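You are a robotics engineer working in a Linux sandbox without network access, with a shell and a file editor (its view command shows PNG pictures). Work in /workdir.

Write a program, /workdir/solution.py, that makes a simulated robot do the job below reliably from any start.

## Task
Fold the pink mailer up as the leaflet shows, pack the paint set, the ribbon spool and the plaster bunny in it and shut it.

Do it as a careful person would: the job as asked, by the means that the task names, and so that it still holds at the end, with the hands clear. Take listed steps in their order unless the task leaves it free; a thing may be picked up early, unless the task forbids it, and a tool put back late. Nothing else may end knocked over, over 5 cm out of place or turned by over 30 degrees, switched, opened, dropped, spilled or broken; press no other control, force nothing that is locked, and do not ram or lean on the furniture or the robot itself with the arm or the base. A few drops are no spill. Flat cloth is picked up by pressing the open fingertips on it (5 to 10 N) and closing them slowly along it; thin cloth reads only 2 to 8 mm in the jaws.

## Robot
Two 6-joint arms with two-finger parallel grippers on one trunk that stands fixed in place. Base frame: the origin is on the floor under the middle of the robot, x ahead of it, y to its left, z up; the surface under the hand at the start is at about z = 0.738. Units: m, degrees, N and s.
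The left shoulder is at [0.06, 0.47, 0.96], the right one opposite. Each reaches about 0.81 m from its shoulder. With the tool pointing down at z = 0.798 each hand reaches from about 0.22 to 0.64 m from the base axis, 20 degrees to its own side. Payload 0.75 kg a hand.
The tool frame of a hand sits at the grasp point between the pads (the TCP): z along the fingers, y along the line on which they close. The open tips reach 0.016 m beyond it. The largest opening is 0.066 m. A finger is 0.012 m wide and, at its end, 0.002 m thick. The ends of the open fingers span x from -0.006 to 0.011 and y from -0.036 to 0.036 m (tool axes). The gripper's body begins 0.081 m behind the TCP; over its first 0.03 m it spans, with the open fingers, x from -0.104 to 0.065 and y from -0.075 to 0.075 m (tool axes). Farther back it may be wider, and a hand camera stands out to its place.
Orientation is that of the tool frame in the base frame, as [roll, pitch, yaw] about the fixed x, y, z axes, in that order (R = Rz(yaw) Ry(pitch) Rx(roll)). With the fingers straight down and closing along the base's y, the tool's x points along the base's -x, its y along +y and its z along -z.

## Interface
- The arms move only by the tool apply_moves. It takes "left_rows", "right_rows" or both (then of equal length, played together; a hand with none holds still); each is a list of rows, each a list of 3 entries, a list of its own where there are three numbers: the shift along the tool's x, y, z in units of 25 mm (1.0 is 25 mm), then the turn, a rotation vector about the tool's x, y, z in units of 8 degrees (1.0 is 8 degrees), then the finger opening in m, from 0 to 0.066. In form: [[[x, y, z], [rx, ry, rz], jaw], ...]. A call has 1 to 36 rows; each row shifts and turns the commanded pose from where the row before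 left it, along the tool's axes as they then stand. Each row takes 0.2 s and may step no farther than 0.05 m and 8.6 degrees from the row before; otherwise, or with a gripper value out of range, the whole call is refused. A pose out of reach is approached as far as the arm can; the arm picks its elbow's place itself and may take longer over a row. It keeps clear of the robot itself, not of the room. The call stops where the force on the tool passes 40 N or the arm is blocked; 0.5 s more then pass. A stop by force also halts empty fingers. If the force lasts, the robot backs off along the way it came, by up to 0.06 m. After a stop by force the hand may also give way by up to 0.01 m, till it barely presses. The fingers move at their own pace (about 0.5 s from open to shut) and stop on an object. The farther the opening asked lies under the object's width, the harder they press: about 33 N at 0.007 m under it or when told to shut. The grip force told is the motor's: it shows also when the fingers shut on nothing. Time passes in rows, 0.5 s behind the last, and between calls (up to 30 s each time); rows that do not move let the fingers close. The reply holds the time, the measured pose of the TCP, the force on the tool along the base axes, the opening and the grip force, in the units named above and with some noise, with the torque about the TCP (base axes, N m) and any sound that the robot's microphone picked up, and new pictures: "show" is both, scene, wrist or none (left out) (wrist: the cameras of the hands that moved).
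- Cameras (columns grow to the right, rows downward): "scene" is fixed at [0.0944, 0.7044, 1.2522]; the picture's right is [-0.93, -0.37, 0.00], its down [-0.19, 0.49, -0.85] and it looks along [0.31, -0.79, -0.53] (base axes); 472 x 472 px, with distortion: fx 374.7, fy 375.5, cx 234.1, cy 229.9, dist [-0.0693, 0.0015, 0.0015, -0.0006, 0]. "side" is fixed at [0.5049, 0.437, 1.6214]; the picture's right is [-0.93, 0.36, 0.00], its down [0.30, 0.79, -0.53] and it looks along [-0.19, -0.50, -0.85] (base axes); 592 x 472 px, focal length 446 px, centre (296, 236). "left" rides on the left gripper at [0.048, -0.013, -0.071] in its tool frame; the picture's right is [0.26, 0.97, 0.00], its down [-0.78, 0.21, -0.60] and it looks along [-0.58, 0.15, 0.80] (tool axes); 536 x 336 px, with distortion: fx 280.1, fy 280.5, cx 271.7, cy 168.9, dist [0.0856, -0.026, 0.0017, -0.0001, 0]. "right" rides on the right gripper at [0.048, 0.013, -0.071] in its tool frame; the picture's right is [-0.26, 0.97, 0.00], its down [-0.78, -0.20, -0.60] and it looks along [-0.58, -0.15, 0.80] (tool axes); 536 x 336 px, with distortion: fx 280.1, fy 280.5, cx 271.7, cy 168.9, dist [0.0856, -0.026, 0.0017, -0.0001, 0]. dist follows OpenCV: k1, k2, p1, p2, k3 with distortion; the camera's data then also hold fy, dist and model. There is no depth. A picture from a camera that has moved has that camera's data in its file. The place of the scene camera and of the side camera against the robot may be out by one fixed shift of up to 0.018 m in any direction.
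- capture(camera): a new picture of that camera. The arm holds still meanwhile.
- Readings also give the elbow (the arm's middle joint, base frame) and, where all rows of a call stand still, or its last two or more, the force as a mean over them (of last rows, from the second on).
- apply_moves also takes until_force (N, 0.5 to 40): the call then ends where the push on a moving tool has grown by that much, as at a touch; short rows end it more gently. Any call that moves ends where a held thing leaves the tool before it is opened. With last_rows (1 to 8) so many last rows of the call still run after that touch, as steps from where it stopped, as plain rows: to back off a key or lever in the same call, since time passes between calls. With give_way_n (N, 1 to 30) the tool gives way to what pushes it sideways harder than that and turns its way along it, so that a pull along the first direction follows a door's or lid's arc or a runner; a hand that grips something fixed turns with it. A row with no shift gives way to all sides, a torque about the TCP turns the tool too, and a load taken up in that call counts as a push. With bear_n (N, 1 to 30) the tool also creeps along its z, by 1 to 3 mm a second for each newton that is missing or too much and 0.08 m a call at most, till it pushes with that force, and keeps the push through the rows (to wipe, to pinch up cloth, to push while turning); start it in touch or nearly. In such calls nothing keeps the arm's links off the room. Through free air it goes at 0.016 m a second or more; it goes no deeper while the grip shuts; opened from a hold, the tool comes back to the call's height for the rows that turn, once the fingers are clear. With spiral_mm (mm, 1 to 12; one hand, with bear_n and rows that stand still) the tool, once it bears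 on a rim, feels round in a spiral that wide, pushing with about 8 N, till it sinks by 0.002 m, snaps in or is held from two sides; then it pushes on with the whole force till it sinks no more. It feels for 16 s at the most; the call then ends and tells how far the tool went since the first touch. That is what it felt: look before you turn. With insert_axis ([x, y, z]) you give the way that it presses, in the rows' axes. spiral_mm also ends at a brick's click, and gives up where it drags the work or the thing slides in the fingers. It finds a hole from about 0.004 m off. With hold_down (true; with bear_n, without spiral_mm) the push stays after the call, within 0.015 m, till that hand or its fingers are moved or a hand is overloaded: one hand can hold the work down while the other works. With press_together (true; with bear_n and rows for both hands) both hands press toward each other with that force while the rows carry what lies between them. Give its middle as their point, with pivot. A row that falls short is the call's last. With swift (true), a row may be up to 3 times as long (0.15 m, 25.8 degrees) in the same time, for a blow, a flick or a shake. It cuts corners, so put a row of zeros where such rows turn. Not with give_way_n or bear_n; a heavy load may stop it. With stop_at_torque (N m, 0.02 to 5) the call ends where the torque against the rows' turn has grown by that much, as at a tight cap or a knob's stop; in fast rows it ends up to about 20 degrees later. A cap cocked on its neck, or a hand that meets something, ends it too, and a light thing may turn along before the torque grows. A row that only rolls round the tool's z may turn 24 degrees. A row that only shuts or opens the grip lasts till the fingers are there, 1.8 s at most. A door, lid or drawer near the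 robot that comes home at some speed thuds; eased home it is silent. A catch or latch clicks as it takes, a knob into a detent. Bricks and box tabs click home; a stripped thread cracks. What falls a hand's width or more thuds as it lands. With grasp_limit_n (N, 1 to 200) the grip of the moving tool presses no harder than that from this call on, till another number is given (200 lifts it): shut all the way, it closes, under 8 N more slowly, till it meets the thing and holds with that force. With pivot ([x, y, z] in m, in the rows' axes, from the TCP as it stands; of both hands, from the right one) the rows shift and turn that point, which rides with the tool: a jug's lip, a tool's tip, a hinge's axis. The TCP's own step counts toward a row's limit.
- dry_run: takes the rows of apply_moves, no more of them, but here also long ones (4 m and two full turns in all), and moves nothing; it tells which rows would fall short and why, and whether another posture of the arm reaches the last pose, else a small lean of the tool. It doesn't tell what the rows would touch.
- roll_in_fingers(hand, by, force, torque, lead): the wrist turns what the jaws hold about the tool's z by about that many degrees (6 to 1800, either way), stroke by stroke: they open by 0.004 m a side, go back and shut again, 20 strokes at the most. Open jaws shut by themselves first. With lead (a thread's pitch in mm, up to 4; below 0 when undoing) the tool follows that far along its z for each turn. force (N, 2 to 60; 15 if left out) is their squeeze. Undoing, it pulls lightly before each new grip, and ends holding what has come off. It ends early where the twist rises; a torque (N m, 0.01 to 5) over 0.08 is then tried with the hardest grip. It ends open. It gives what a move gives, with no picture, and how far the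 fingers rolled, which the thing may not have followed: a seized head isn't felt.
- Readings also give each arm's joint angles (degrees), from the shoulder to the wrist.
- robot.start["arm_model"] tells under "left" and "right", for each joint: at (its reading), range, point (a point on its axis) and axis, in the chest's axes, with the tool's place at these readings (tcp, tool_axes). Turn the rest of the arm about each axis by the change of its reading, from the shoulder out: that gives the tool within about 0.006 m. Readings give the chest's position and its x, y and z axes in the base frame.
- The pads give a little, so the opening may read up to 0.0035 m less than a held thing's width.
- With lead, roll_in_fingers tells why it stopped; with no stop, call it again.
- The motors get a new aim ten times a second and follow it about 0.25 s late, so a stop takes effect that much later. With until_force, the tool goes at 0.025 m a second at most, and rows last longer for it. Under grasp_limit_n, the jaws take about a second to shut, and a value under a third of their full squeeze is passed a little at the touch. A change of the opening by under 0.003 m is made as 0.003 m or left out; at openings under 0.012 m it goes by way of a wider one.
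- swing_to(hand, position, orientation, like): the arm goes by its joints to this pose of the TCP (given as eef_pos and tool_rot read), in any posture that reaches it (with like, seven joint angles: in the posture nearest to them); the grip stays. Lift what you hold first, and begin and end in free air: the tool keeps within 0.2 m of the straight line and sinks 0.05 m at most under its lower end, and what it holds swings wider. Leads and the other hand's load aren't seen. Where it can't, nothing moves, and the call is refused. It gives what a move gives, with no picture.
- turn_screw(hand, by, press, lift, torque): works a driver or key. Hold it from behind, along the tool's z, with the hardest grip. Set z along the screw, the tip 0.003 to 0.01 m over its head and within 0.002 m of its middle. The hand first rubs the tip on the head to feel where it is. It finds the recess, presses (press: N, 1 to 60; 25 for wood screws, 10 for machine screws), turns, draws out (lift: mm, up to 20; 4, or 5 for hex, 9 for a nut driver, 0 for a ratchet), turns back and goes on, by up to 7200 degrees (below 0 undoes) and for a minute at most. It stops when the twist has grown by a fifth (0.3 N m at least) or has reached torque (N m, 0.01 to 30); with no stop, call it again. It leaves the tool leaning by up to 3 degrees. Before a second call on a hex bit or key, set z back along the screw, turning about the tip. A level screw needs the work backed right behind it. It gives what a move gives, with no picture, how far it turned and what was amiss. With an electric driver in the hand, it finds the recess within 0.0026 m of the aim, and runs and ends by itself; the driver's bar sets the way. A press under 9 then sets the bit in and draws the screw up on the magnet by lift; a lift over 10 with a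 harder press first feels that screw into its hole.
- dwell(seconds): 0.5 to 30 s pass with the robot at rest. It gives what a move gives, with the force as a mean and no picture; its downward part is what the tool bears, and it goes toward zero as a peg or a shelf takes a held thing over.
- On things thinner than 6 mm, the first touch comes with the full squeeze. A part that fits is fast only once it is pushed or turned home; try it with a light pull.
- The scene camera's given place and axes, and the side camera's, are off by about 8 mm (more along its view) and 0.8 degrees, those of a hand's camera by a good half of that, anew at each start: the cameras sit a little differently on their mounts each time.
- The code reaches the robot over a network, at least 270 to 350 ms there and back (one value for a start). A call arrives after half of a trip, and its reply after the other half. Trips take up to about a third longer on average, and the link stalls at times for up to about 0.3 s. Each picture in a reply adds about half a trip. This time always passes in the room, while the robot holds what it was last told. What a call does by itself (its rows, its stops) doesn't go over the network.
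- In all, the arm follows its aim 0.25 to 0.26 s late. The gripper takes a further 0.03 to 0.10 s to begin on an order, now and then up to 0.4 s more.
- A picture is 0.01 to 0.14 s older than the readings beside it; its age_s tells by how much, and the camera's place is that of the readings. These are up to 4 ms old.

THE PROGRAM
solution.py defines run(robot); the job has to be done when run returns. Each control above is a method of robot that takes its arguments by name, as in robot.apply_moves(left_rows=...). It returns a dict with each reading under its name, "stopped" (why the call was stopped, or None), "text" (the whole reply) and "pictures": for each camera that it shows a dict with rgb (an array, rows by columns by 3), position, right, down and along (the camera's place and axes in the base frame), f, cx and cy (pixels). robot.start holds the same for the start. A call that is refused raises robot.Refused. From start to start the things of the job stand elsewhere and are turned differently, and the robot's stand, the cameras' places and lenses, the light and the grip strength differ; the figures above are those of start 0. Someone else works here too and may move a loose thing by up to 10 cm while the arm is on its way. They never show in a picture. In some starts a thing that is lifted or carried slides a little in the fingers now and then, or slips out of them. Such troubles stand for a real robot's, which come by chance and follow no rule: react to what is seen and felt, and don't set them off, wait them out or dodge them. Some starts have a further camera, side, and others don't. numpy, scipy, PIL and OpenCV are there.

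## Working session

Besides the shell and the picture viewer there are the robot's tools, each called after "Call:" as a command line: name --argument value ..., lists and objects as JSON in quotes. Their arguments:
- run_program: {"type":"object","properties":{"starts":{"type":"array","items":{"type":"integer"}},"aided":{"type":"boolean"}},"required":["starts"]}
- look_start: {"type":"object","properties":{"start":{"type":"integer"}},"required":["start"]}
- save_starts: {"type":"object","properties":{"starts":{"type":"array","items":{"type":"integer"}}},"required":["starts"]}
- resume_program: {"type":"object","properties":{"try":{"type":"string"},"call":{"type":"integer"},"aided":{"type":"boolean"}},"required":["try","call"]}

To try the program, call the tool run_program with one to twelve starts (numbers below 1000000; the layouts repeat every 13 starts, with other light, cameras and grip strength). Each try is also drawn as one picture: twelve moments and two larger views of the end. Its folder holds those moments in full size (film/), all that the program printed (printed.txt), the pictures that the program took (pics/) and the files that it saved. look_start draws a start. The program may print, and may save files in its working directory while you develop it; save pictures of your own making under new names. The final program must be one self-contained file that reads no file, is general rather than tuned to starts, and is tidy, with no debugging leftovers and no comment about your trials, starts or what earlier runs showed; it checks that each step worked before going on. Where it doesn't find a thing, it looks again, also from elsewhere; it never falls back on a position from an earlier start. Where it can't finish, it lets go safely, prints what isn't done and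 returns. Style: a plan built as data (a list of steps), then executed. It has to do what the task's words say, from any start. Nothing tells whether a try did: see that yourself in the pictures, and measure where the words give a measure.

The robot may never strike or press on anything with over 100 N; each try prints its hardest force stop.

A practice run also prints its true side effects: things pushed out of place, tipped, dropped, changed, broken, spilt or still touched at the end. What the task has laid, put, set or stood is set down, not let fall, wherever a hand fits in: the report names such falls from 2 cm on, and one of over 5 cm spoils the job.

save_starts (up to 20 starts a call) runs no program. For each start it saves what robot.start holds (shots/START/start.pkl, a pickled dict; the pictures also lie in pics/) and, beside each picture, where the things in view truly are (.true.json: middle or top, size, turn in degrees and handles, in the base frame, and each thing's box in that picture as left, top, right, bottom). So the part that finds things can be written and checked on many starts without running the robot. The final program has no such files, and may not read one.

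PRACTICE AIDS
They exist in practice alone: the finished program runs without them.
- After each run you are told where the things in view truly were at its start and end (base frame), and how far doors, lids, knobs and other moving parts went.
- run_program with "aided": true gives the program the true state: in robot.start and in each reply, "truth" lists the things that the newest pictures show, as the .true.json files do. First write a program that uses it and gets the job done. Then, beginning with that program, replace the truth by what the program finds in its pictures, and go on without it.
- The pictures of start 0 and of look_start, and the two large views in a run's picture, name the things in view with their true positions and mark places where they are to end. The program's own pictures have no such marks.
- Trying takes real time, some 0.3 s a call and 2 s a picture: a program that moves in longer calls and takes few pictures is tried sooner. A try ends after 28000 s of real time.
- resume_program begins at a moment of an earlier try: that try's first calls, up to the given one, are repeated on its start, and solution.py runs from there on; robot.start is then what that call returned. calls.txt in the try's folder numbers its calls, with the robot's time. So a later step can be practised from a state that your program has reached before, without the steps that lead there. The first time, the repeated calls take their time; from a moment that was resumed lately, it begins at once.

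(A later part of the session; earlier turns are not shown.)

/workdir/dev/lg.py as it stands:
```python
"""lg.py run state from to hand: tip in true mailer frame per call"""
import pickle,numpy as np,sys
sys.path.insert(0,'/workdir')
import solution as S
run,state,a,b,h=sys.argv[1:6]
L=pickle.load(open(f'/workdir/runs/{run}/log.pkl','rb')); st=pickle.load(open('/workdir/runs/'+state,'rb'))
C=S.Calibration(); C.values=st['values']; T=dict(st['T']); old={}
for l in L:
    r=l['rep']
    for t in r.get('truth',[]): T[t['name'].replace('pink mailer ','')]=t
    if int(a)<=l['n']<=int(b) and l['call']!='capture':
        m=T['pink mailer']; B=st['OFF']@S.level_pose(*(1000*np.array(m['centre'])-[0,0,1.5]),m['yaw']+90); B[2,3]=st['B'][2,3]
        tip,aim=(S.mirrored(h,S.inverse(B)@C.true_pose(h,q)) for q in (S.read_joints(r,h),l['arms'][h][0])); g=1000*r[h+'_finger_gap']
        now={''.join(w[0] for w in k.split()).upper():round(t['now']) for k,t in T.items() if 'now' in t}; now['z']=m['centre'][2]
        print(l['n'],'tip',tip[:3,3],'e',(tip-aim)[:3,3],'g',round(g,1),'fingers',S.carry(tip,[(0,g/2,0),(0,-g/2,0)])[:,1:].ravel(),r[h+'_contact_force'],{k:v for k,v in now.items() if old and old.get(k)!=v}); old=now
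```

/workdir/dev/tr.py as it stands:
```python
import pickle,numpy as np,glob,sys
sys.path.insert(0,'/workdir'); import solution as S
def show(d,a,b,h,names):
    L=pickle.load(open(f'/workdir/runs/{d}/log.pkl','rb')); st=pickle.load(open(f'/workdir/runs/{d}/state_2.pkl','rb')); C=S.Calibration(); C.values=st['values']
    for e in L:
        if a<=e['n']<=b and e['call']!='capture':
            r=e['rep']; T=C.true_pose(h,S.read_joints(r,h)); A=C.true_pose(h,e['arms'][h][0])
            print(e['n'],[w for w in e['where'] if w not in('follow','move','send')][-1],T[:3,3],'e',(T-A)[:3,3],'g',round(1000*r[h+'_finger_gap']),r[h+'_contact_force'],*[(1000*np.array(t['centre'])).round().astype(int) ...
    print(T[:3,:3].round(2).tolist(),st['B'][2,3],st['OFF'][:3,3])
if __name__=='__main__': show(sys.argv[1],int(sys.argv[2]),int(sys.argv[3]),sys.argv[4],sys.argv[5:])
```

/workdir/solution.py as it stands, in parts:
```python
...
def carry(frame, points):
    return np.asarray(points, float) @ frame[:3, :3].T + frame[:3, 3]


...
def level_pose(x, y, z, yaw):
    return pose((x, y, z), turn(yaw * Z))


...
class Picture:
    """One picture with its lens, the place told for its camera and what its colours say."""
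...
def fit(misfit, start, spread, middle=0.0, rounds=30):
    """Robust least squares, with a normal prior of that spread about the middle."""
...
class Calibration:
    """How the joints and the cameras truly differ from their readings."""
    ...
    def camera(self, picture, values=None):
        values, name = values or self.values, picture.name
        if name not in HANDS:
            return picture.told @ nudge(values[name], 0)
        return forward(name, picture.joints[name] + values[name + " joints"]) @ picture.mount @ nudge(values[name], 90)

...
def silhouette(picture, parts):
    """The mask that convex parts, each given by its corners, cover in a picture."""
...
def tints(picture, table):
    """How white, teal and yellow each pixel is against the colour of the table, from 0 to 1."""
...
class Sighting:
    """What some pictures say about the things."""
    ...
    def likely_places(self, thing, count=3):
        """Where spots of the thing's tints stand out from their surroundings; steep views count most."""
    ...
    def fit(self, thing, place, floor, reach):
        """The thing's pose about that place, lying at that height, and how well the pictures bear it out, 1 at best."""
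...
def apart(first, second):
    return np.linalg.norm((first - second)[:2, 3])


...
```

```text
truly, at the start (base frame, m): pink mailer middle [0.32, 0.016, 0.743], turned -110.0 degrees; paint set middle [0.51, -0.332, 0.758], turned 47.0 degrees; pink mailer inside top [0.324, 0.014, 0.745], turned -110.0 degrees; ribbon spool middle [0.558, -0.382, 0.757], turned 44.0 degrees; plaster bunny middle [0.455, -0.273, 0.776], turned 134.0 degrees; packing tray middle [0.507, -0.328, 0.748], turned 44.0 degrees; pink mailer front wall middle [0.233, 0.048, 0.743], turned to 0.0 degrees (shut 90.0, open 0.0); pink mailer left front ear middle [0.274, 0.157, 0.743], turned to -0.0 degrees (shut 90.0, open 0.0); pink mailer back wall middle [0.408, -0.017, 0.743], turned to -0.0 degrees (shut 90.0, open 0.0); pink mailer right front ear middle [0.194, -0.062, 0.743], turned to -0.0 degrees (shut 90.0, open 0.0); pink mailer left outer wall middle [0.365, 0.136, 0.743], turned to -0.0 degrees (shut 90.0, open 0.0); pink mailer right outer wall middle [0.276, -0.105, 0.743], turned to -0.0 degrees (shut 90.0, open 0.0); pink mailer left wall top middle [0.378, 0.171, 0.743], turned to 0.0 degrees (shut 90.0, open 0.0); pink mailer right wall top middle [0.263, -0.14, 0.743], turned to 0.0 degrees (shut 90.0, open 0.0); pink mailer left back ear middle [0.447, 0.093, 0.743], turned to 0.0 degrees (shut 90.0, open 0.0); pink mailer right back ear middle [0.367, -0.125, 0.743], turned to 0.0 degrees (shut 90.0, open 0.0)
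truly, at the end (base frame, m): pink mailer middle [0.329, 0.021, 0.743], turned -70.0 degrees; paint set middle [0.345, -0.016, 0.756], turned 20.0 degrees; pink mailer inside top [0.333, 0.023, 0.745], turned -70.0 degrees; ribbon spool middle [0.311, 0.063, 0.755], turned 137.0 degrees; plaster bunny middle [0.429, -0.265, 0.779], turned 147.0 degrees; packing tray middle [0.507, -0.328, 0.748], turned 44.0 degrees; pink mailer left lid wing middle [0.391, 0.133, 0.863], turned to 87.1 degrees (shut 90.0, open 0.0); pink mailer right outer wall middle [0.361, -0.066, 0.778], turned to 89.6 degrees (shut 90.0, open 0.0); pink mailer right front ear middle [0.329, -0.075, 0.776], turned to 89.5 degrees (shut 90.0, open 0.0); pink mailer right inner wall middle [0.359, -0.06, 0.779], turned to 92.8 degrees (shut 90.0, open 0.0); pink mailer right wall top middle [0.36, -0.063, 0.812], turned to 86.6 degrees (shut 90.0, open 0.0); pink mailer tuck flap middle [0.469, 0.073, 0.898], turned to 78.2 degrees (shut 90.0, open 0.0); pink mailer left wall top middle [0.298, 0.106, 0.812], turned to 87.3 degrees (shut 90.0, open 0.0); pink mailer right lid wing middle [0.448, -0.023, 0.863], turned to 87.2 degrees (shut 90.0, open 0.0); pink mailer lid middle [0.431, 0.059, 0.84], turned to -61.0 degrees (shut 90.0, open 0.0); pink mailer left outer wall middle [0.297, 0.109, 0.778], turned to 89.6 degrees (shut 90.0, open 0.0)
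truly, parts that move: pink mailer front wall turns from 90 (shut) to 0 (open) degrees: 0 at the start, 0 to 146.4 on the way, 89.5 at the end; pink mailer left front ear turns from 90 (shut) to 0 (open) degrees: -0 at the start, -48.9 to 146.9 on the way, 89.5 at the end; pink mailer back wall turns from 90 (shut) to 0 (open) degrees: -0 at the start, -1 to 152.9 on the way, 90.2 at the end; pink mailer right front ear turns from 90 (shut) to 0 (open) degrees: -0 at the start, -27.7 to 147.2 on the way, 89.5 at the end; pink mailer left outer wall turns from 90 (shut) to 0 (open) degrees: -0 at the start, -3.2 to 90.4 on the way, 89.6 at the end; pink mailer right outer wall turns from 90 (shut) to 0 (open) degrees: -0 at the start, -1.2 to 90.4 on the way, 89.6 at the end; pink mailer left wall top turns from 90 (shut) to 0 (open) degrees: 0 at the start, -0.3 to 88.5 on the way, 87.3 at the end; pink mailer right wall top turns from 90 (shut) to 0 (open) degrees: 0 at the start, -0.4 to 86.9 on the way, 86.6 at the end

start 25: the program ran to its end; ended at 1964 s after 986 calls; force stops 0; side effects: none; picture: runs/067_start25/film.png
truly, at the start (base frame, m): pink mailer middle [0.322, -0.001, 0.743], turned -113.0 degrees; paint set middle [0.421, -0.297, 0.757], turned -74.0 degrees; pink mailer inside top [0.325, -0.002, 0.744], turned -113.0 degrees; ribbon spool middle [0.353, -0.313, 0.756], turned -77.0 degrees; plaster bunny middle [0.499, -0.28, 0.776], turned 13.0 degrees; pink mailer back wall middle [0.408, -0.037, 0.743], turned to -0.0 degrees (shut 90.0, open 0.0); pink mailer left outer wall middle [0.371, 0.117, 0.743], turned to -0.0 degrees (shut 90.0, open 0.0); pink mailer left back ear middle [0.452, 0.071, 0.743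], turned to 0.0 degrees (shut 90.0, open 0.0); pink mailer front wall middle [0.236, 0.035, 0.743], turned to 0.0 degrees (shut 90.0, open 0.0); pink mailer left wall top middle [0.386, 0.152, 0.743], turned to 0.0 degrees (shut 90.0, open 0.0); pink mailer right outer wall middle [0.272, -0.119, 0.743], turned to -0.0 degrees (shut 90.0, open 0.0); pink mailer right back ear middle [0.362, -0.144, 0.743], turned to 0.0 degrees (shut 90.0, open 0.0); pink mailer left front ear middle [0.282, 0.142, 0.743], turned to -0.0 degrees (shut 90.0, open 0.0); pink mailer lid middle [0.493, -0.073, 0.743], turned to -0.0 degrees (shut 90.0, open 0.0); pink mailer right front ear middle [0.192, -0.072, 0.743], turned to -0.0 degrees (shut 90.0, open 0.0); pink mailer left lid wing middle [0.535, 0.027, 0.743], turned to 0.0 degrees (shut 90.0, open 0.0)
truly, at the end (base frame, m): pink mailer middle [0.371, 0.057, 0.743], turned -79.0 degrees; pink mailer left wall top middle [0.355, 0.145, 0.812], turned to 89.2 degrees (shut 90.0, open 0.0); pink mailer left outer wall middle [0.354, 0.149, 0.778], turned to 89.6 degrees (shut 90.0, open 0.0); pink mailer left lid wing middle [0.357, 0.138, 0.784], turned to 89.2 degrees (shut 90.0, open 0.0); pink mailer left inner wall middle [0.355, 0.142, 0.778], turned to 90.2 degrees (shut 90.0, open 0.0); packing tray middle [0.426, -0.296, 0.747], turned -77.0 degrees; pink mailer lid middle [0.371, 0.057, 0.809], turned to 91.2 degrees (shut 90.0, open 0.0); pink mailer back wall middle [0.429, 0.067, 0.777], turned to 91.1 degrees (shut 90.0, open 0.0); pink mailer right wall top middle [0.388, -0.032, 0.812], turned to 86.7 degrees (shut 90.0, open 0.0); pink mailer tuck flap middle [0.316, 0.046, 0.776], turned to 88.4 degrees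 (shut 90.0, open 0.0); pink mailer front wall middle [0.313, 0.046, 0.777], turned to 89.3 degrees (shut 90.0, open 0.0); pink mailer right outer wall middle [0.388, -0.035, 0.778], turned to 89.6 degrees (shut 90.0, open 0.0); pink mailer right lid wing middle [0.388, -0.024, 0.784], turned to 89.2 degrees (shut 90.0, open 0.0); pink mailer right inner wall middle [0.387, -0.028, 0.778], turned to 92.7 degrees (shut 90.0, open 0.0)
truly, parts that move: pink mailer back wall turns from 90 (shut) to 0 (open) degrees: -0 at the start, -0.5 to 152.6 on the way, 91.1 at the end; pink mailer left outer wall turns from 90 (shut) to 0 (open) degrees: -0 at the start, -2.2 to 90 on the way, 89.6 at the end; pink mailer left back ear turns from 90 (shut) to 0 (open) degrees: 0 at the start, -49.7 to 149.2 on the way, 89.5 at the end; pink mailer front wall turns from 90 (shut) to 0 (open) degrees: 0 at the start, 0 to 146.9 on the way, 89.3 at the end; pink mailer left wall top turns from 90 (shut) to 0 (open) degrees: 0 at the start, 0 to 98 on the way, 89.2 at the end; pink mailer right outer wall turns from 90 (shut) to 0 (open) degrees: -0 at the start, -3.3 to 90.4 on the way, 89.6 at the end; pink mailer right back ear turns from 90 (shut) to 0 (open) degrees: 0 at the start, -48.9 to 144.2 on the way, 89.5 at the end; pink mailer left front ear turns from 90 (shut) to 0 (open) degrees: -0 at the start, -48.9 to 148.6 on the way, 89.5 at the end
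```

```bash
cd /workdir && cp -r src tmp/src_067 && cat > odd <<'E'
#!/bin/bash
# odd run [width]: troubles, failures and locate deviations only
/workdir/outs $1 400 | grep -v -E '^ ?[0-9]+@.* ok ' | grep -v -E 'click|^Trying|^real' | sed 's/   TROUBLE/ T/; s/<module>>//; s/run>do>perform>//;s/do>perform>//; s/perform>//; s/pack>stow>//; s/transfer>//' | cut -c1-${2:-130}
E
chmod +x odd; ./odd 067 115
```

```text
## 067_start10
   locate 565 moved 10 q [92] 
## 067_start11
 T 801 take>check_place the plaster bunny is no longer where it was 
 T 826 take>check_place the plaster bunny is no longer where it was 
 T 851 take>check_place the plaster bunny is no longer where it was 
 T 877 take>check_place the plaster bunny is no longer where it was 
 T 903 take>check_place the plaster bunny is no longer where it was 
19@903 pack the plaster bunny FAIL q88 (341,22,19)  e:4 c:4 c:- e:4 c:4 c:- e:4 c:3 c:- e:3 c:3 c:- | 
## 067_start13
 T 467 roll_side_wall>squeeze_wall the wall does not close up @389,44,-1 t1 BW81 FW89 RBE90 RFE90 RIW123 ROW90 RWT4
   locate 478 moved 12 q [88]  ROW88/52 RWT57/27 RIW122/75
   locate 484 moved 0 q [86]  RIW122/75
   locate 491 moved 1 q [89]  ROW92/52 RIW122/75
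   locate 496 moved 0 q [90]  ROW92/51 RIW122/75
## 067_start14
   locate 402 moved 2 q [91]  LBE94/87
 T 553 roll_side_wall>squeeze_wall the wall does not close up @391,-36,1 FW88 LBE90 LFE90 LIW83 LOW89 LWT84
   locate 564 moved 19 q [82]  LOW72/50 LIW120/48
   locate 570 moved 0 q [76]  LOW73/50 LIW120/48
   locate 577 moved 1 q [82]  LOW74/50 LIW120/48
   locate 582 moved 1 q [85]  LOW75/50 LIW120/48
 T 598 roll_side_wall>squeeze_wall the wall does not close up @391,-37,0 LIW98 LOW90 LWT74 L-57
   locate 609 moved 10 q [83]  LOW63/51 LIW141/58
   locate 615 moved 1 q [78]  LIW141/58
   locate 622 moved 1 q [81]  LOW65/51 LIW141/58
   locate 627 moved 1 q [86]  LOW65/51 LIW141/58
 T 885 take>check_place the plaster bunny is no longer where it was 
   locate 1006 moved 8 q [98] 
## 067_start15
 T 569 roll_side_wall>squeeze_wall the wall does not close up @391,-31,2 LBE90 LFE90 LIW84 LOW89 LWT84
   locate 580 moved 22 q [84]  LOW65/50 LIW121/49
   locate 586 moved 0 q [81]  LIW121/49
   locate 593 moved 3 q [82]  LIW121/49
   locate 598 moved 0 q [92]  LIW121/49
   ! 603 stopped in row 4 (left hand): the held thing left the tool
   locate 667 moved 8 q [90]  LOW92/49 LWT98/54 LIW172/49
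   locate 673 moved 1 q [93]  LIW172/49
   locate 680 moved 2 q [95]  LOW92/49 LIW172/49
   locate 1039 moved 9 q [98] 
## 067_start16
   locate 101 moved 1 q [60 60 60 60 60 60] 
   locate 110 moved 2 q [60 60 60 60 60 60] 
   locate 166 moved 1 q [59 59 59 59 59 59] 
   locate 178 moved 2 q [65 65 65 65 65 65] 
   locate 220 moved 3 q [58 58 58 59 58 59] 
   locate 228 moved 0 q [53 56 56 53 57 55] 
   locate 448 moved 1 q [68 68 68 68 68 68] 
   locate 455 moved 1 q [67 67 67 67 67 67] 
 T 800 take>check_place the plaster bunny is no longer where it was 
 T 824 take>check_place the plaster bunny is no longer where it was 
 T 851 take>check_place the plaster bunny is no longer where it was 
 T 878 take>check_place the plaster bunny is no longer where it was 
 T 903 take>check_place the plaster bunny is no longer where it was 
19@903 pack the plaster bunny FAIL q91 (337,18,22)  e:4 c:4 c:- e:3 c:4 c:- e:2 c:4 c:- e:2 c:4 c:- | 
## 067_start18
   locate 261 moved 1 q [86]  LFE-4/-11
   locate 268 moved 0 q [85]  LFE-2/-11
   locate 273 moved 1 q [80]  LFE-1/-11
   locate 293 moved 2 q [86]  LFE-1/-11
   locate 299 moved 1 q [84]  LFE-1/-11
   locate 306 moved 1 q [82]  LFE-0/-11
 T 813 put the thing has slipped out of the fingers 
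## 067_start19
 T 804 stow><genexpr>>set_aside>take>check_place the plaster bunny is no longer where it was 
 T 817 stow><genexpr>>set_aside>take>check_place the plaster bunny is no longer where it was 
 T 830 stow><genexpr>>set_aside>take>check_place the plaster bunny is no longer where it was 
 T 862 examine>find_things the plaster bunny is not to be seen 
 T 885 examine>find_things the plaster bunny is not to be seen 
19@885 pack the plaster bunny FAIL q95 (338,25,22)  e:- f:4 e:5 c:- e:4 c:- e:182 c:- e:- f:- f:- f:- | 
## 067_start21
 T 779 put something is in the way of setting it down RS(-3,48,104;-68,t1)
 T 858 take>check_place the plaster bunny is no longer where it was 
 T 882 take>check_place the plaster bunny is no longer where it was 
 T 908 take>check_place the plaster bunny is no longer where it was 
 T 935 take>check_place the plaster bunny is no longer where it was 
 T 960 take>check_place the plaster bunny is no longer where it was 
19@960 pack the plaster bunny FAIL q95 (334,25,21)  e:6 c:5 c:- e:4 c:4 c:- e:4 c:4 c:- e:3 c:4 c:- | 
## 067_start25
 T 583 roll_side_wall>squeeze_wall the wall does not close up @393,-38,-1 LBE90 LFE90 LIW84 LOW89 LWT83
   locate 594 moved 22 q [86]  LIW139/49
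   locate 600 moved 1 q [81]  LIW139/49
   locate 607 moved 1 q [82]  LIW139/49
   locate 612 moved 1 q [87]  LIW139/49
 T 864 take>check_place the plaster bunny is no longer where it was 
```

```bash
cd /workdir
cat > dev/vs.py <<'E'
"""vs.py out files: spot pictures with tints and true silhouettes"""
import sys,pickle,numpy as np,cv2; sys.path.insert(0,'/workdir')
import solution as S
def load(f):
    d=pickle.load(open(f,'rb')); C=S.Calibration(); C.values=d['values']; p=S.Picture('right',d['P'],d['reading']); p.camera=C.camera(p); return d,p
def true(d,t):
    k=d['T'][t.name]; return d['OFF']@S.level_pose(*1000*np.array(k['centre']),k['yaw'])
if __name__=='__main__':
    rows=[]
    for f in sys.argv[2:]:
        d,p=load(f); t=S.tints(p,d['frame'][2,3]); a=p.rgb.copy()
        b=np.uint8(np.clip(t['white'][...,None]*[255,255,255]+t['teal'][...,None]*[0,200,200]+t['yellow'][...,None]*[230,200,0]+(~p.dark)[...,None]*[50,0,0],0,255))
        for th in S.THINGS:
            if th.name in d['T']:
                m=S.silhouette(p,[S.carry(true(d,th),q) for q in th.parts]); cv2.drawContours(b,cv2.findContours(m,cv2.RETR_LIST,cv2.CHAIN_APPROX_NONE)[0],-1,(255,0,255),1)
        rows.append(cv2.resize(np.vstack([a,b]),None,fx=.55,fy=.55,interpolation=cv2.INTER_AREA))
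    n=4; rows+=[0*rows[0]]*(-len(rows)%n if len(rows)>n else 0)
    cv2.imwrite(sys.argv[1],np.vstack([np.hstack(rows[i:i+n]) for i in range(0,len(rows),n)])[...,::-1])
E
python3 dev/vs.py tmp/vs1.png runs/067_start11/spot_801.pkl runs/067_start16/spot_800.pkl runs/067_start19/spot_804.pkl runs/067_start21/spot_858.pkl
```

```text
(no output)
```

View /workdir/tmp/vs1.png

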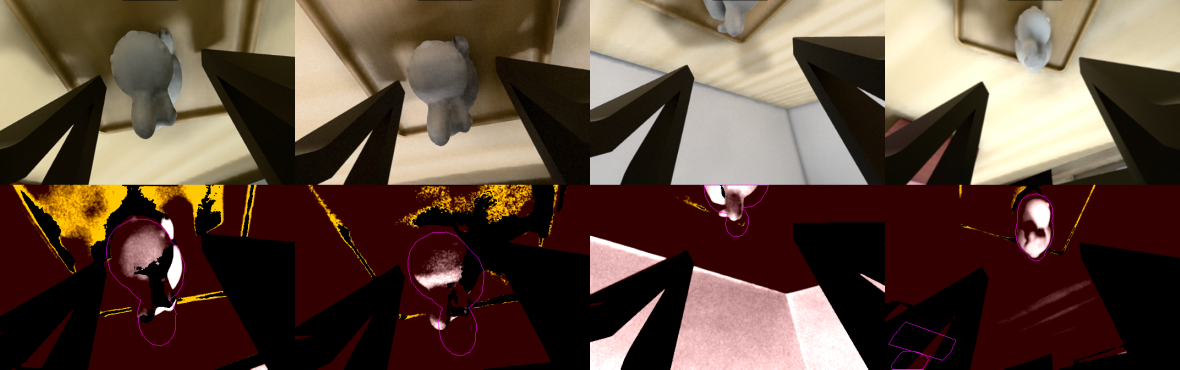

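```bash
cd /workdir && cat > dev/sp.py <<'E'
"""sp.py glob: backing at the true place, error, and best false match, per spot picture"""
import sys,glob,numpy as np; sys.path[:0]=['/workdir','/workdir/dev']
import solution as S; from vs import load,true
from multiprocessing import Pool
def one(f):
    d,p=load(f); z=d['frame'][2,3]; s=S.Sighting([p],z); out=[]
    for t in S.THINGS:
        if t.name in d['packed'] or t.name not in d['T']: continue
        w=true(d,t); mine=S.apart(w,d['target'])<20
        if not mine and d['f']=='check_place': continue
        e,b=s.fit(t,w[:2,3],z+5,14)
        F=[s.fit(t,q,z+5,14) for q in s.likely_places(t) if np.linalg.norm(q-d['target'][:2,3])<160 and np.linalg.norm(q-w[:2,3])>30]
        out.append((f,d['f'][0],round(np.linalg.norm((p.camera-w)[:3,3])),t.name[-5:],mine,b,S.apart(e,w),max([b for e,b in F if S.apart(e,w)>20],default=0)))
    return out
if __name__=='__main__':
    R=sum(Pool(2).map(one,sorted(glob.glob(sys.argv[1]))),[])
    for k in ('t set','spool','bunny'):
        for lo,hi in ((0,125),(125,185),(185,999)):
            r=[x for x in R if x[3]==k and lo<=x[2]<hi and x[4]]
            if r: print(k,lo,len(r),'backing',np.percentile([x[5] for x in r],[0,10,50]).round(2).tolist(),'err',np.percentile([x[6] for x in r],[50,100]).round(0))
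    for x in R:
        if x[2]>125 and (x[4] and x[5]<.4 or x[5]>.28 and x[6]>9) or x[7]>.22: print(x[0][14:-4],*x[1:5],f'b{x[5]:.2f} e{x[6]:.0f} false{x[7]:.2f}')
E
python3 dev/sp.py 'runs/067_*/spot_*.pkl'
```

```text
t set 0 10 backing [0.65, 0.7, 0.73] err [3. 6.]
t set 125 10 backing [0.66, 0.66, 0.73] err [3. 7.]
t set 185 20 backing [0.74, 0.74, 0.75] err [2. 5.]
spool 0 11 backing [0.59, 0.66, 0.73] err [2. 6.]
spool 125 11 backing [0.75, 0.76, 0.81] err [1. 5.]
spool 185 11 backing [0.65, 0.67, 0.69] err [2. 4.]
bunny 0 21 backing [-0.17, -0.13, 0.0] err [12. 89.]
bunny 125 24 backing [0.18, 0.27, 0.59] err [4. 6.]
bunny 185 29 backing [0.41, 0.53, 0.66] err [4. 7.]
10/spot_51 f 249 spool False b0.77 e2 false0.38
10/spot_698 e 202 spool False b0.68 e2 false0.43
11/spot_888 e 190 bunny True b0.78 e3 false0.23
13/spot_792 e 229 bunny False b0.07 e18 false0.62
14/spot_788 e 184 bunny False b0.56 e10 false0.00
14/spot_829 e 218 bunny False b0.00 e0 false0.61
14/spot_881 f 238 bunny True b0.74 e4 false0.57
14/spot_883 e 187 bunny True b0.74 e4 false0.55
14/spot_896 e 186 bunny True b0.54 e5 false0.29
14/spot_899 c 138 bunny True b0.74 e3 false0.56
15/spot_51 f 248 spool False b0.80 e5 false0.48
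15/spot_844 e 197 spool False b0.84 e5 false0.37
15/spot_887 e 259 bunny False b0.65 e14 false0.07
16/spot_699 e 218 spool False b0.53 e3 false0.57
16/spot_789 c 139 bunny True b0.32 e4 false0.00
16/spot_813 c 138 bunny True b0.28 e4 false0.00
16/spot_840 c 140 bunny True b0.34 e5 false0.00
16/spot_866 c 140 bunny True b0.34 e4 false0.00
16/spot_892 c 144 bunny True b0.34 e4 false0.00
18/spot_797 e 193 bunny True b0.72 e2 false0.33
19/spot_703 e 211 bunny False b0.30 e10 false0.00
19/spot_790 e 275 bunny False b0.00 e0 false0.33
19/spot_802 e 197 bunny True b0.64 e5 false0.68
19/spot_804 c 129 bunny True b0.18 e5 false0.42
19/spot_815 e 194 bunny True b0.50 e4 false0.69
19/spot_817 c 128 bunny True b0.26 e6 false0.35
19/spot_828 e 196 bunny True b0.59 e4 false0.72
21/spot_712 e 194 t set True b0.75 e2 false0.53
21/spot_810 f 254 bunny False b0.58 e10 false0.00
21/spot_812 e 224 bunny False b0.49 e24 false0.00
21/spot_858 c 135 bunny True b0.23 e4 false0.00
25/spot_51 f 248 spool False b0.70 e2 false0.38
25/spot_775 e 205 spool False b0.76 e3 false0.42
25/spot_862 e 187 bunny True b0.64 e2 false0.34
```

```bash
cd /workdir && python3 dev/vs.py tmp/vs2.png runs/067_start{13/spot_792,14/spot_883,14/spot_899,19/spot_828,16/spot_699,15/spot_51,21/spot_712,16/spot_813}.pkl
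```

```text
(no output)
```

View /workdir/tmp/vs2.png

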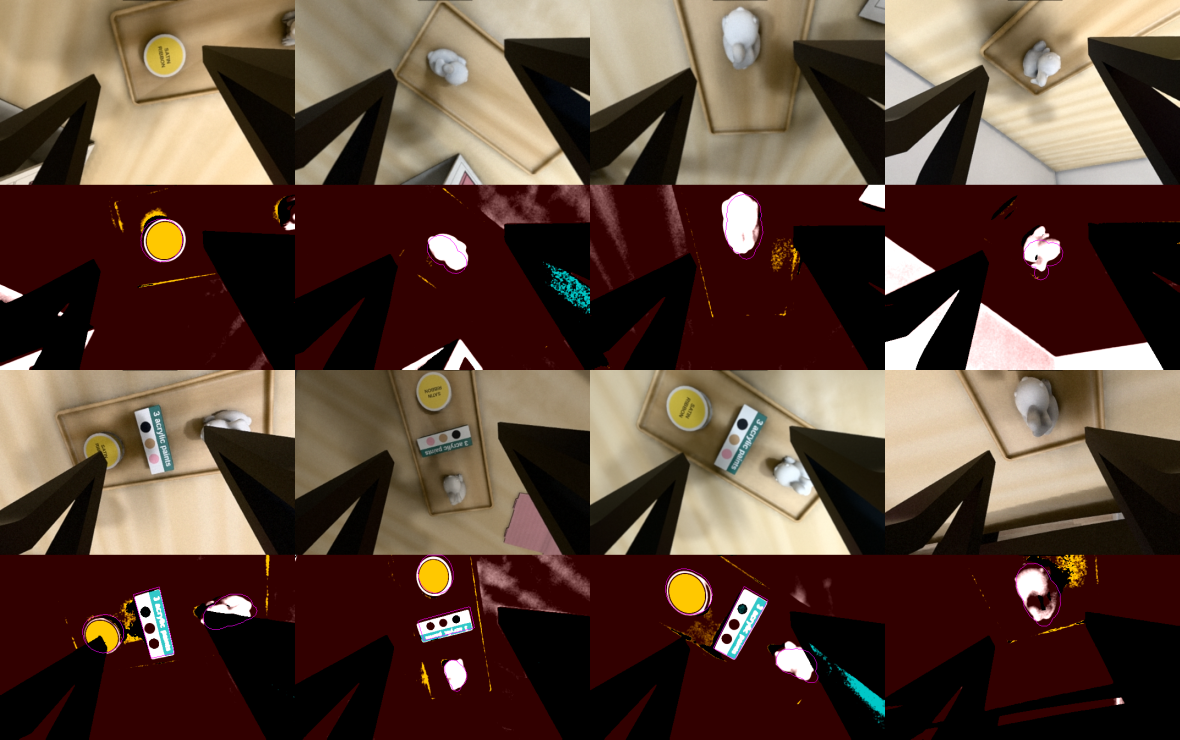

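```bash
cd /workdir && python3 dev/tr.py 067_start18 810 816 right 'plaster bunny' | head -7; ./outs 067 250 | grep -A40 start18 | grep -E '^(19|21)@' | head -2; python3 dev/tr.py 067_start21 773 779 right 'ribbon spool'| head -7;  python3 dev/tr.py 067_start21 845 860 right 'plaster bunny'| head -8; for a in "14 535 553" "13 449 467"; do set -- $a; python3 dev/lg.py 067_start$1 067_start$1/state_10.pkl $2 $3 $([ $1 = 13 ] && echo right || echo left) | cut -c1-170 | sed -n '1,6p;$p'; done
```

```text
811 take [ 551.6 -220.4  757.2] e [-3.9  0.6 -3.8] g 36 [4.4, 2.2, 1.5] [ 553 -223  781]
812 take [ 545.3 -221.7  775.5] e [-7.6 -1.9 -9.7] g 34 [1.8, 0.4, -5.5] [ 547 -225  800]
813 travel [351.2  25.6 852.8] e [-3.1  0.5 -0.4] g 0 [-7.8, -15.1, 0.3] [ 533 -189  781]
814 loosen [351.4  26.1 853.3] e [-2.9  1.   0.1] g 0 [-8.9, -14.6, -0.8] [ 533 -189  781]
815 loosen [348.6  27.5 853.7] e [-2.8  1.4  0.4] g 14 [-8.9, -15.5, -1.6] [ 533 -189  781]
816 draw_back [347.8  29.8 907.5] e [-1.4  1.8 -1.3] g 14 [-6.9, -13.8, -2.3] [ 533 -189  781]
[[0.94, 0.34, -0.02], [0.34, -0.94, -0.01], [-0.02, 0.0, -1.0]] 747.2086322804346 [-2.4 -1.1  0.7]
19@878 pack the plaster bunny ok q95 (337,17,20)  e:2 c:3 c:1 f:3 e:4 c:3 c:4 | @340,15,20 L-59 TF76 PS(7,-43,14;-1,t0) RS(-4,49,14;-38,t0) PB(22,1,32;-7,t0)
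21@948 shut the lid ok q96 (372,58,13) L88 TF92 | @375,56,13 BW91 LLW89 L91 RLW89 TF88 PS(5,-46,14;-1,t0) RS(-7,51,14;-38,t0) PB(19,-0,32;-8,t0)
773 travel [316.1  67.7 845. ] e [1.2 2.5 0.3] g 44 [-7.3, -15.3, 0.8] [311  68 852]
774 lower [313.8  64.7 828.8] e [-0.6  0.5 -8.8] g 44 [10.1, 20.0, -1.4] [309  64 835]
775 lower [314.   64.8 822.6] e [-0.9  0.3 -8. ] g 44 [-5.9, -11.7, 0.7] [309  64 829]
776 lower [314.3  65.5 820.1] e [-0.9  0.9 -3.6] g 44 [2.4, 3.0, 2.6] [309  65 826]
777 lower [314.3  65.8 814.3] e [-1.2  1.2 -2.3] g 44 [-0.3, 1.4, 2.2] [309  65 820]
778 lower [314.8  66.7 813.2] e [ 0.5  0.9 -1.1] g 44 [-8.3, -18.4, -0.2] [309  66 819]
779 put [315.6  66.1 838.4] e [ 0.7  0.8 -6.2] g 44 [1.4, 1.9, -5.2] [310  65 845]
845 lower [314.4  64.3 747.4] e [-1.9  1.5 -3.7] g 43 [-3.6, -7.1, 5.1] [ 429 -265  779]
846 put [314.5  64.2 745.8] e [-1.8  1.3 -5.4] g 51 [-8.3, -17.1, 4.9] [ 429 -265  779]
847 put [315.5  65.6 829.2] e [-0.8  2.8 -7. ] g 51 [6.0, 11.1, -3.6] [ 429 -265  779]
848 travel [332.8  56.6 920.7] e [ -1.3   2.2 -10.4] g 66 [3.0, 4.7, -4.2] [ 429 -265  779]
850 travel [ 369.1 -277.2  975.9] e [-0.9  2.8  0.9] g 66 [7.6, 4.4, 1.3] [ 429 -265  779]
855 travel [ 461.6 -295.3  861.6] e [-2.2  2.  -1.7] g 66 [-7.8, -5.3, 0.8] [ 429 -265  779]
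857 travel [ 434.6 -258.1  823.7] e [-2.8  3.9 -1.6] g 60 [4.4, 3.7, -2.4] [ 429 -265  779]
859 loosen [ 434.5 -258.3  823.8] e [-2.9  3.7 -1.5] g 60 [3.1, 3.3, -2.0] [ 429 -265  779]
538 tip [-22.7 317.  229.9] e [-2.3  0.1  0.2] g 66.0 fingers [316.5 230.1 317.5 229.8] [7.6, -5.7, 0.8] {}
539 tip [ 30.  197.6  59.3] e [ 0.8 -0.7 -0.7] g 46.0 fingers [213.9  43.  181.4  75.6] [-7.4, 4.0, 3.7] {}
540 tip [31.2 98.4 69.7] e [ 2.9  2.1 -0.3] g 45.9 fingers [114.7  53.5  82.2  85.9] [-7.8, 7.5, 2.8] {'LBE': 90, 'LOW': 90, 'LIW': 27, 'LWT': 26, 'LFE': 90}
541 tip [29.1 85.1 36.8] e [ 0.9 -2.8 -1.2] g 20.7 fingers [95.4 36.7 74.7 36.8] [10.4, -14.5, 0.3] {'FW': 88, 'LOW': 89, 'LIW': 63, 'LWT': 98, 'z': 0.745}
542 tip [29.2 85.7 36.8] e [ 0.9 -2.1  0. ] g 18.9 fingers [95.2 36.7 76.3 36.8] [-5.7, 7.9, 11.3] {'LIW': 67, 'LWT': 96}
543 tip [29.2 85.8 36.8] e [ 1. -2.  0.] g 18.7 fingers [95.2 36.7 76.5 36.8] [-6.2, 6.3, 11.3] {'LIW': 68, 'LWT': 95}
553 tip [29.1 87.1 36.7] e [ 0.9 -0.7 -0.1] g 16.5 fingers [95.4 36.7 78.9 36.7] [-5.9, 6.2, 12.4] {'LIW': 83, 'LWT': 84}
452 tip [-25.6 321.5 231. ] e [-0.3 -0.2  3.5] g 64.0 fingers [321.7 230.9 321.2 231.1] [7.2, 4.6, 0.8] {}
453 tip [ 26.5 199.   62.2] e [ 0.2 -1.   2.2] g 46.0 fingers [215.2  45.9 182.7  78.4] [-6.1, -3.1, 4.5] {}
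454 tip [29.7 98.3 70.5] e [1.9 0.3 0.5] g 46.0 fingers [114.5  54.2  82.1  86.8] [-7.5, -6.7, 2.8] {'ROW': 86, 'RBE': 88, 'RFE': 89, 'RWT': 18, 'RIW': 50}
455 tip [30.7 82.  53.5] e [ 2.7 -8.5 15.5] g 26.0 fingers [95.  53.1 69.  53.8] [7.5, 11.6, 8.0] {'ROW': 90, 'RBE': 89, 'RFE': 90, 'RWT': 26, 'RIW': 113}
456 tip [30.1 81.8 55.6] e [-2.9 -4.6  2.2] g 25.3 fingers [94.5 55.6 69.2 55.7] [-9.9, -7.8, -0.3] {'BW': 74, 'FW': 89, 'RIW': 114, 'z': 0.75}
457 tip [30.2 82.2 55.6] e [-2.7 -4.1  2.2] g 23.9 fingers [94.2 55.6 70.3 55.7] [-4.7, -3.7, 0.2] {'RIW': 115}
467 tip [30.3 88.5 55.5] e [-0.2  0.6  2. ] g 10.4 fingers [93.7 55.5 83.3 55.4] [-10.1, -10.9, -0.2] {'BW': 81, 'RWT': 48, 'RIW': 123}
```

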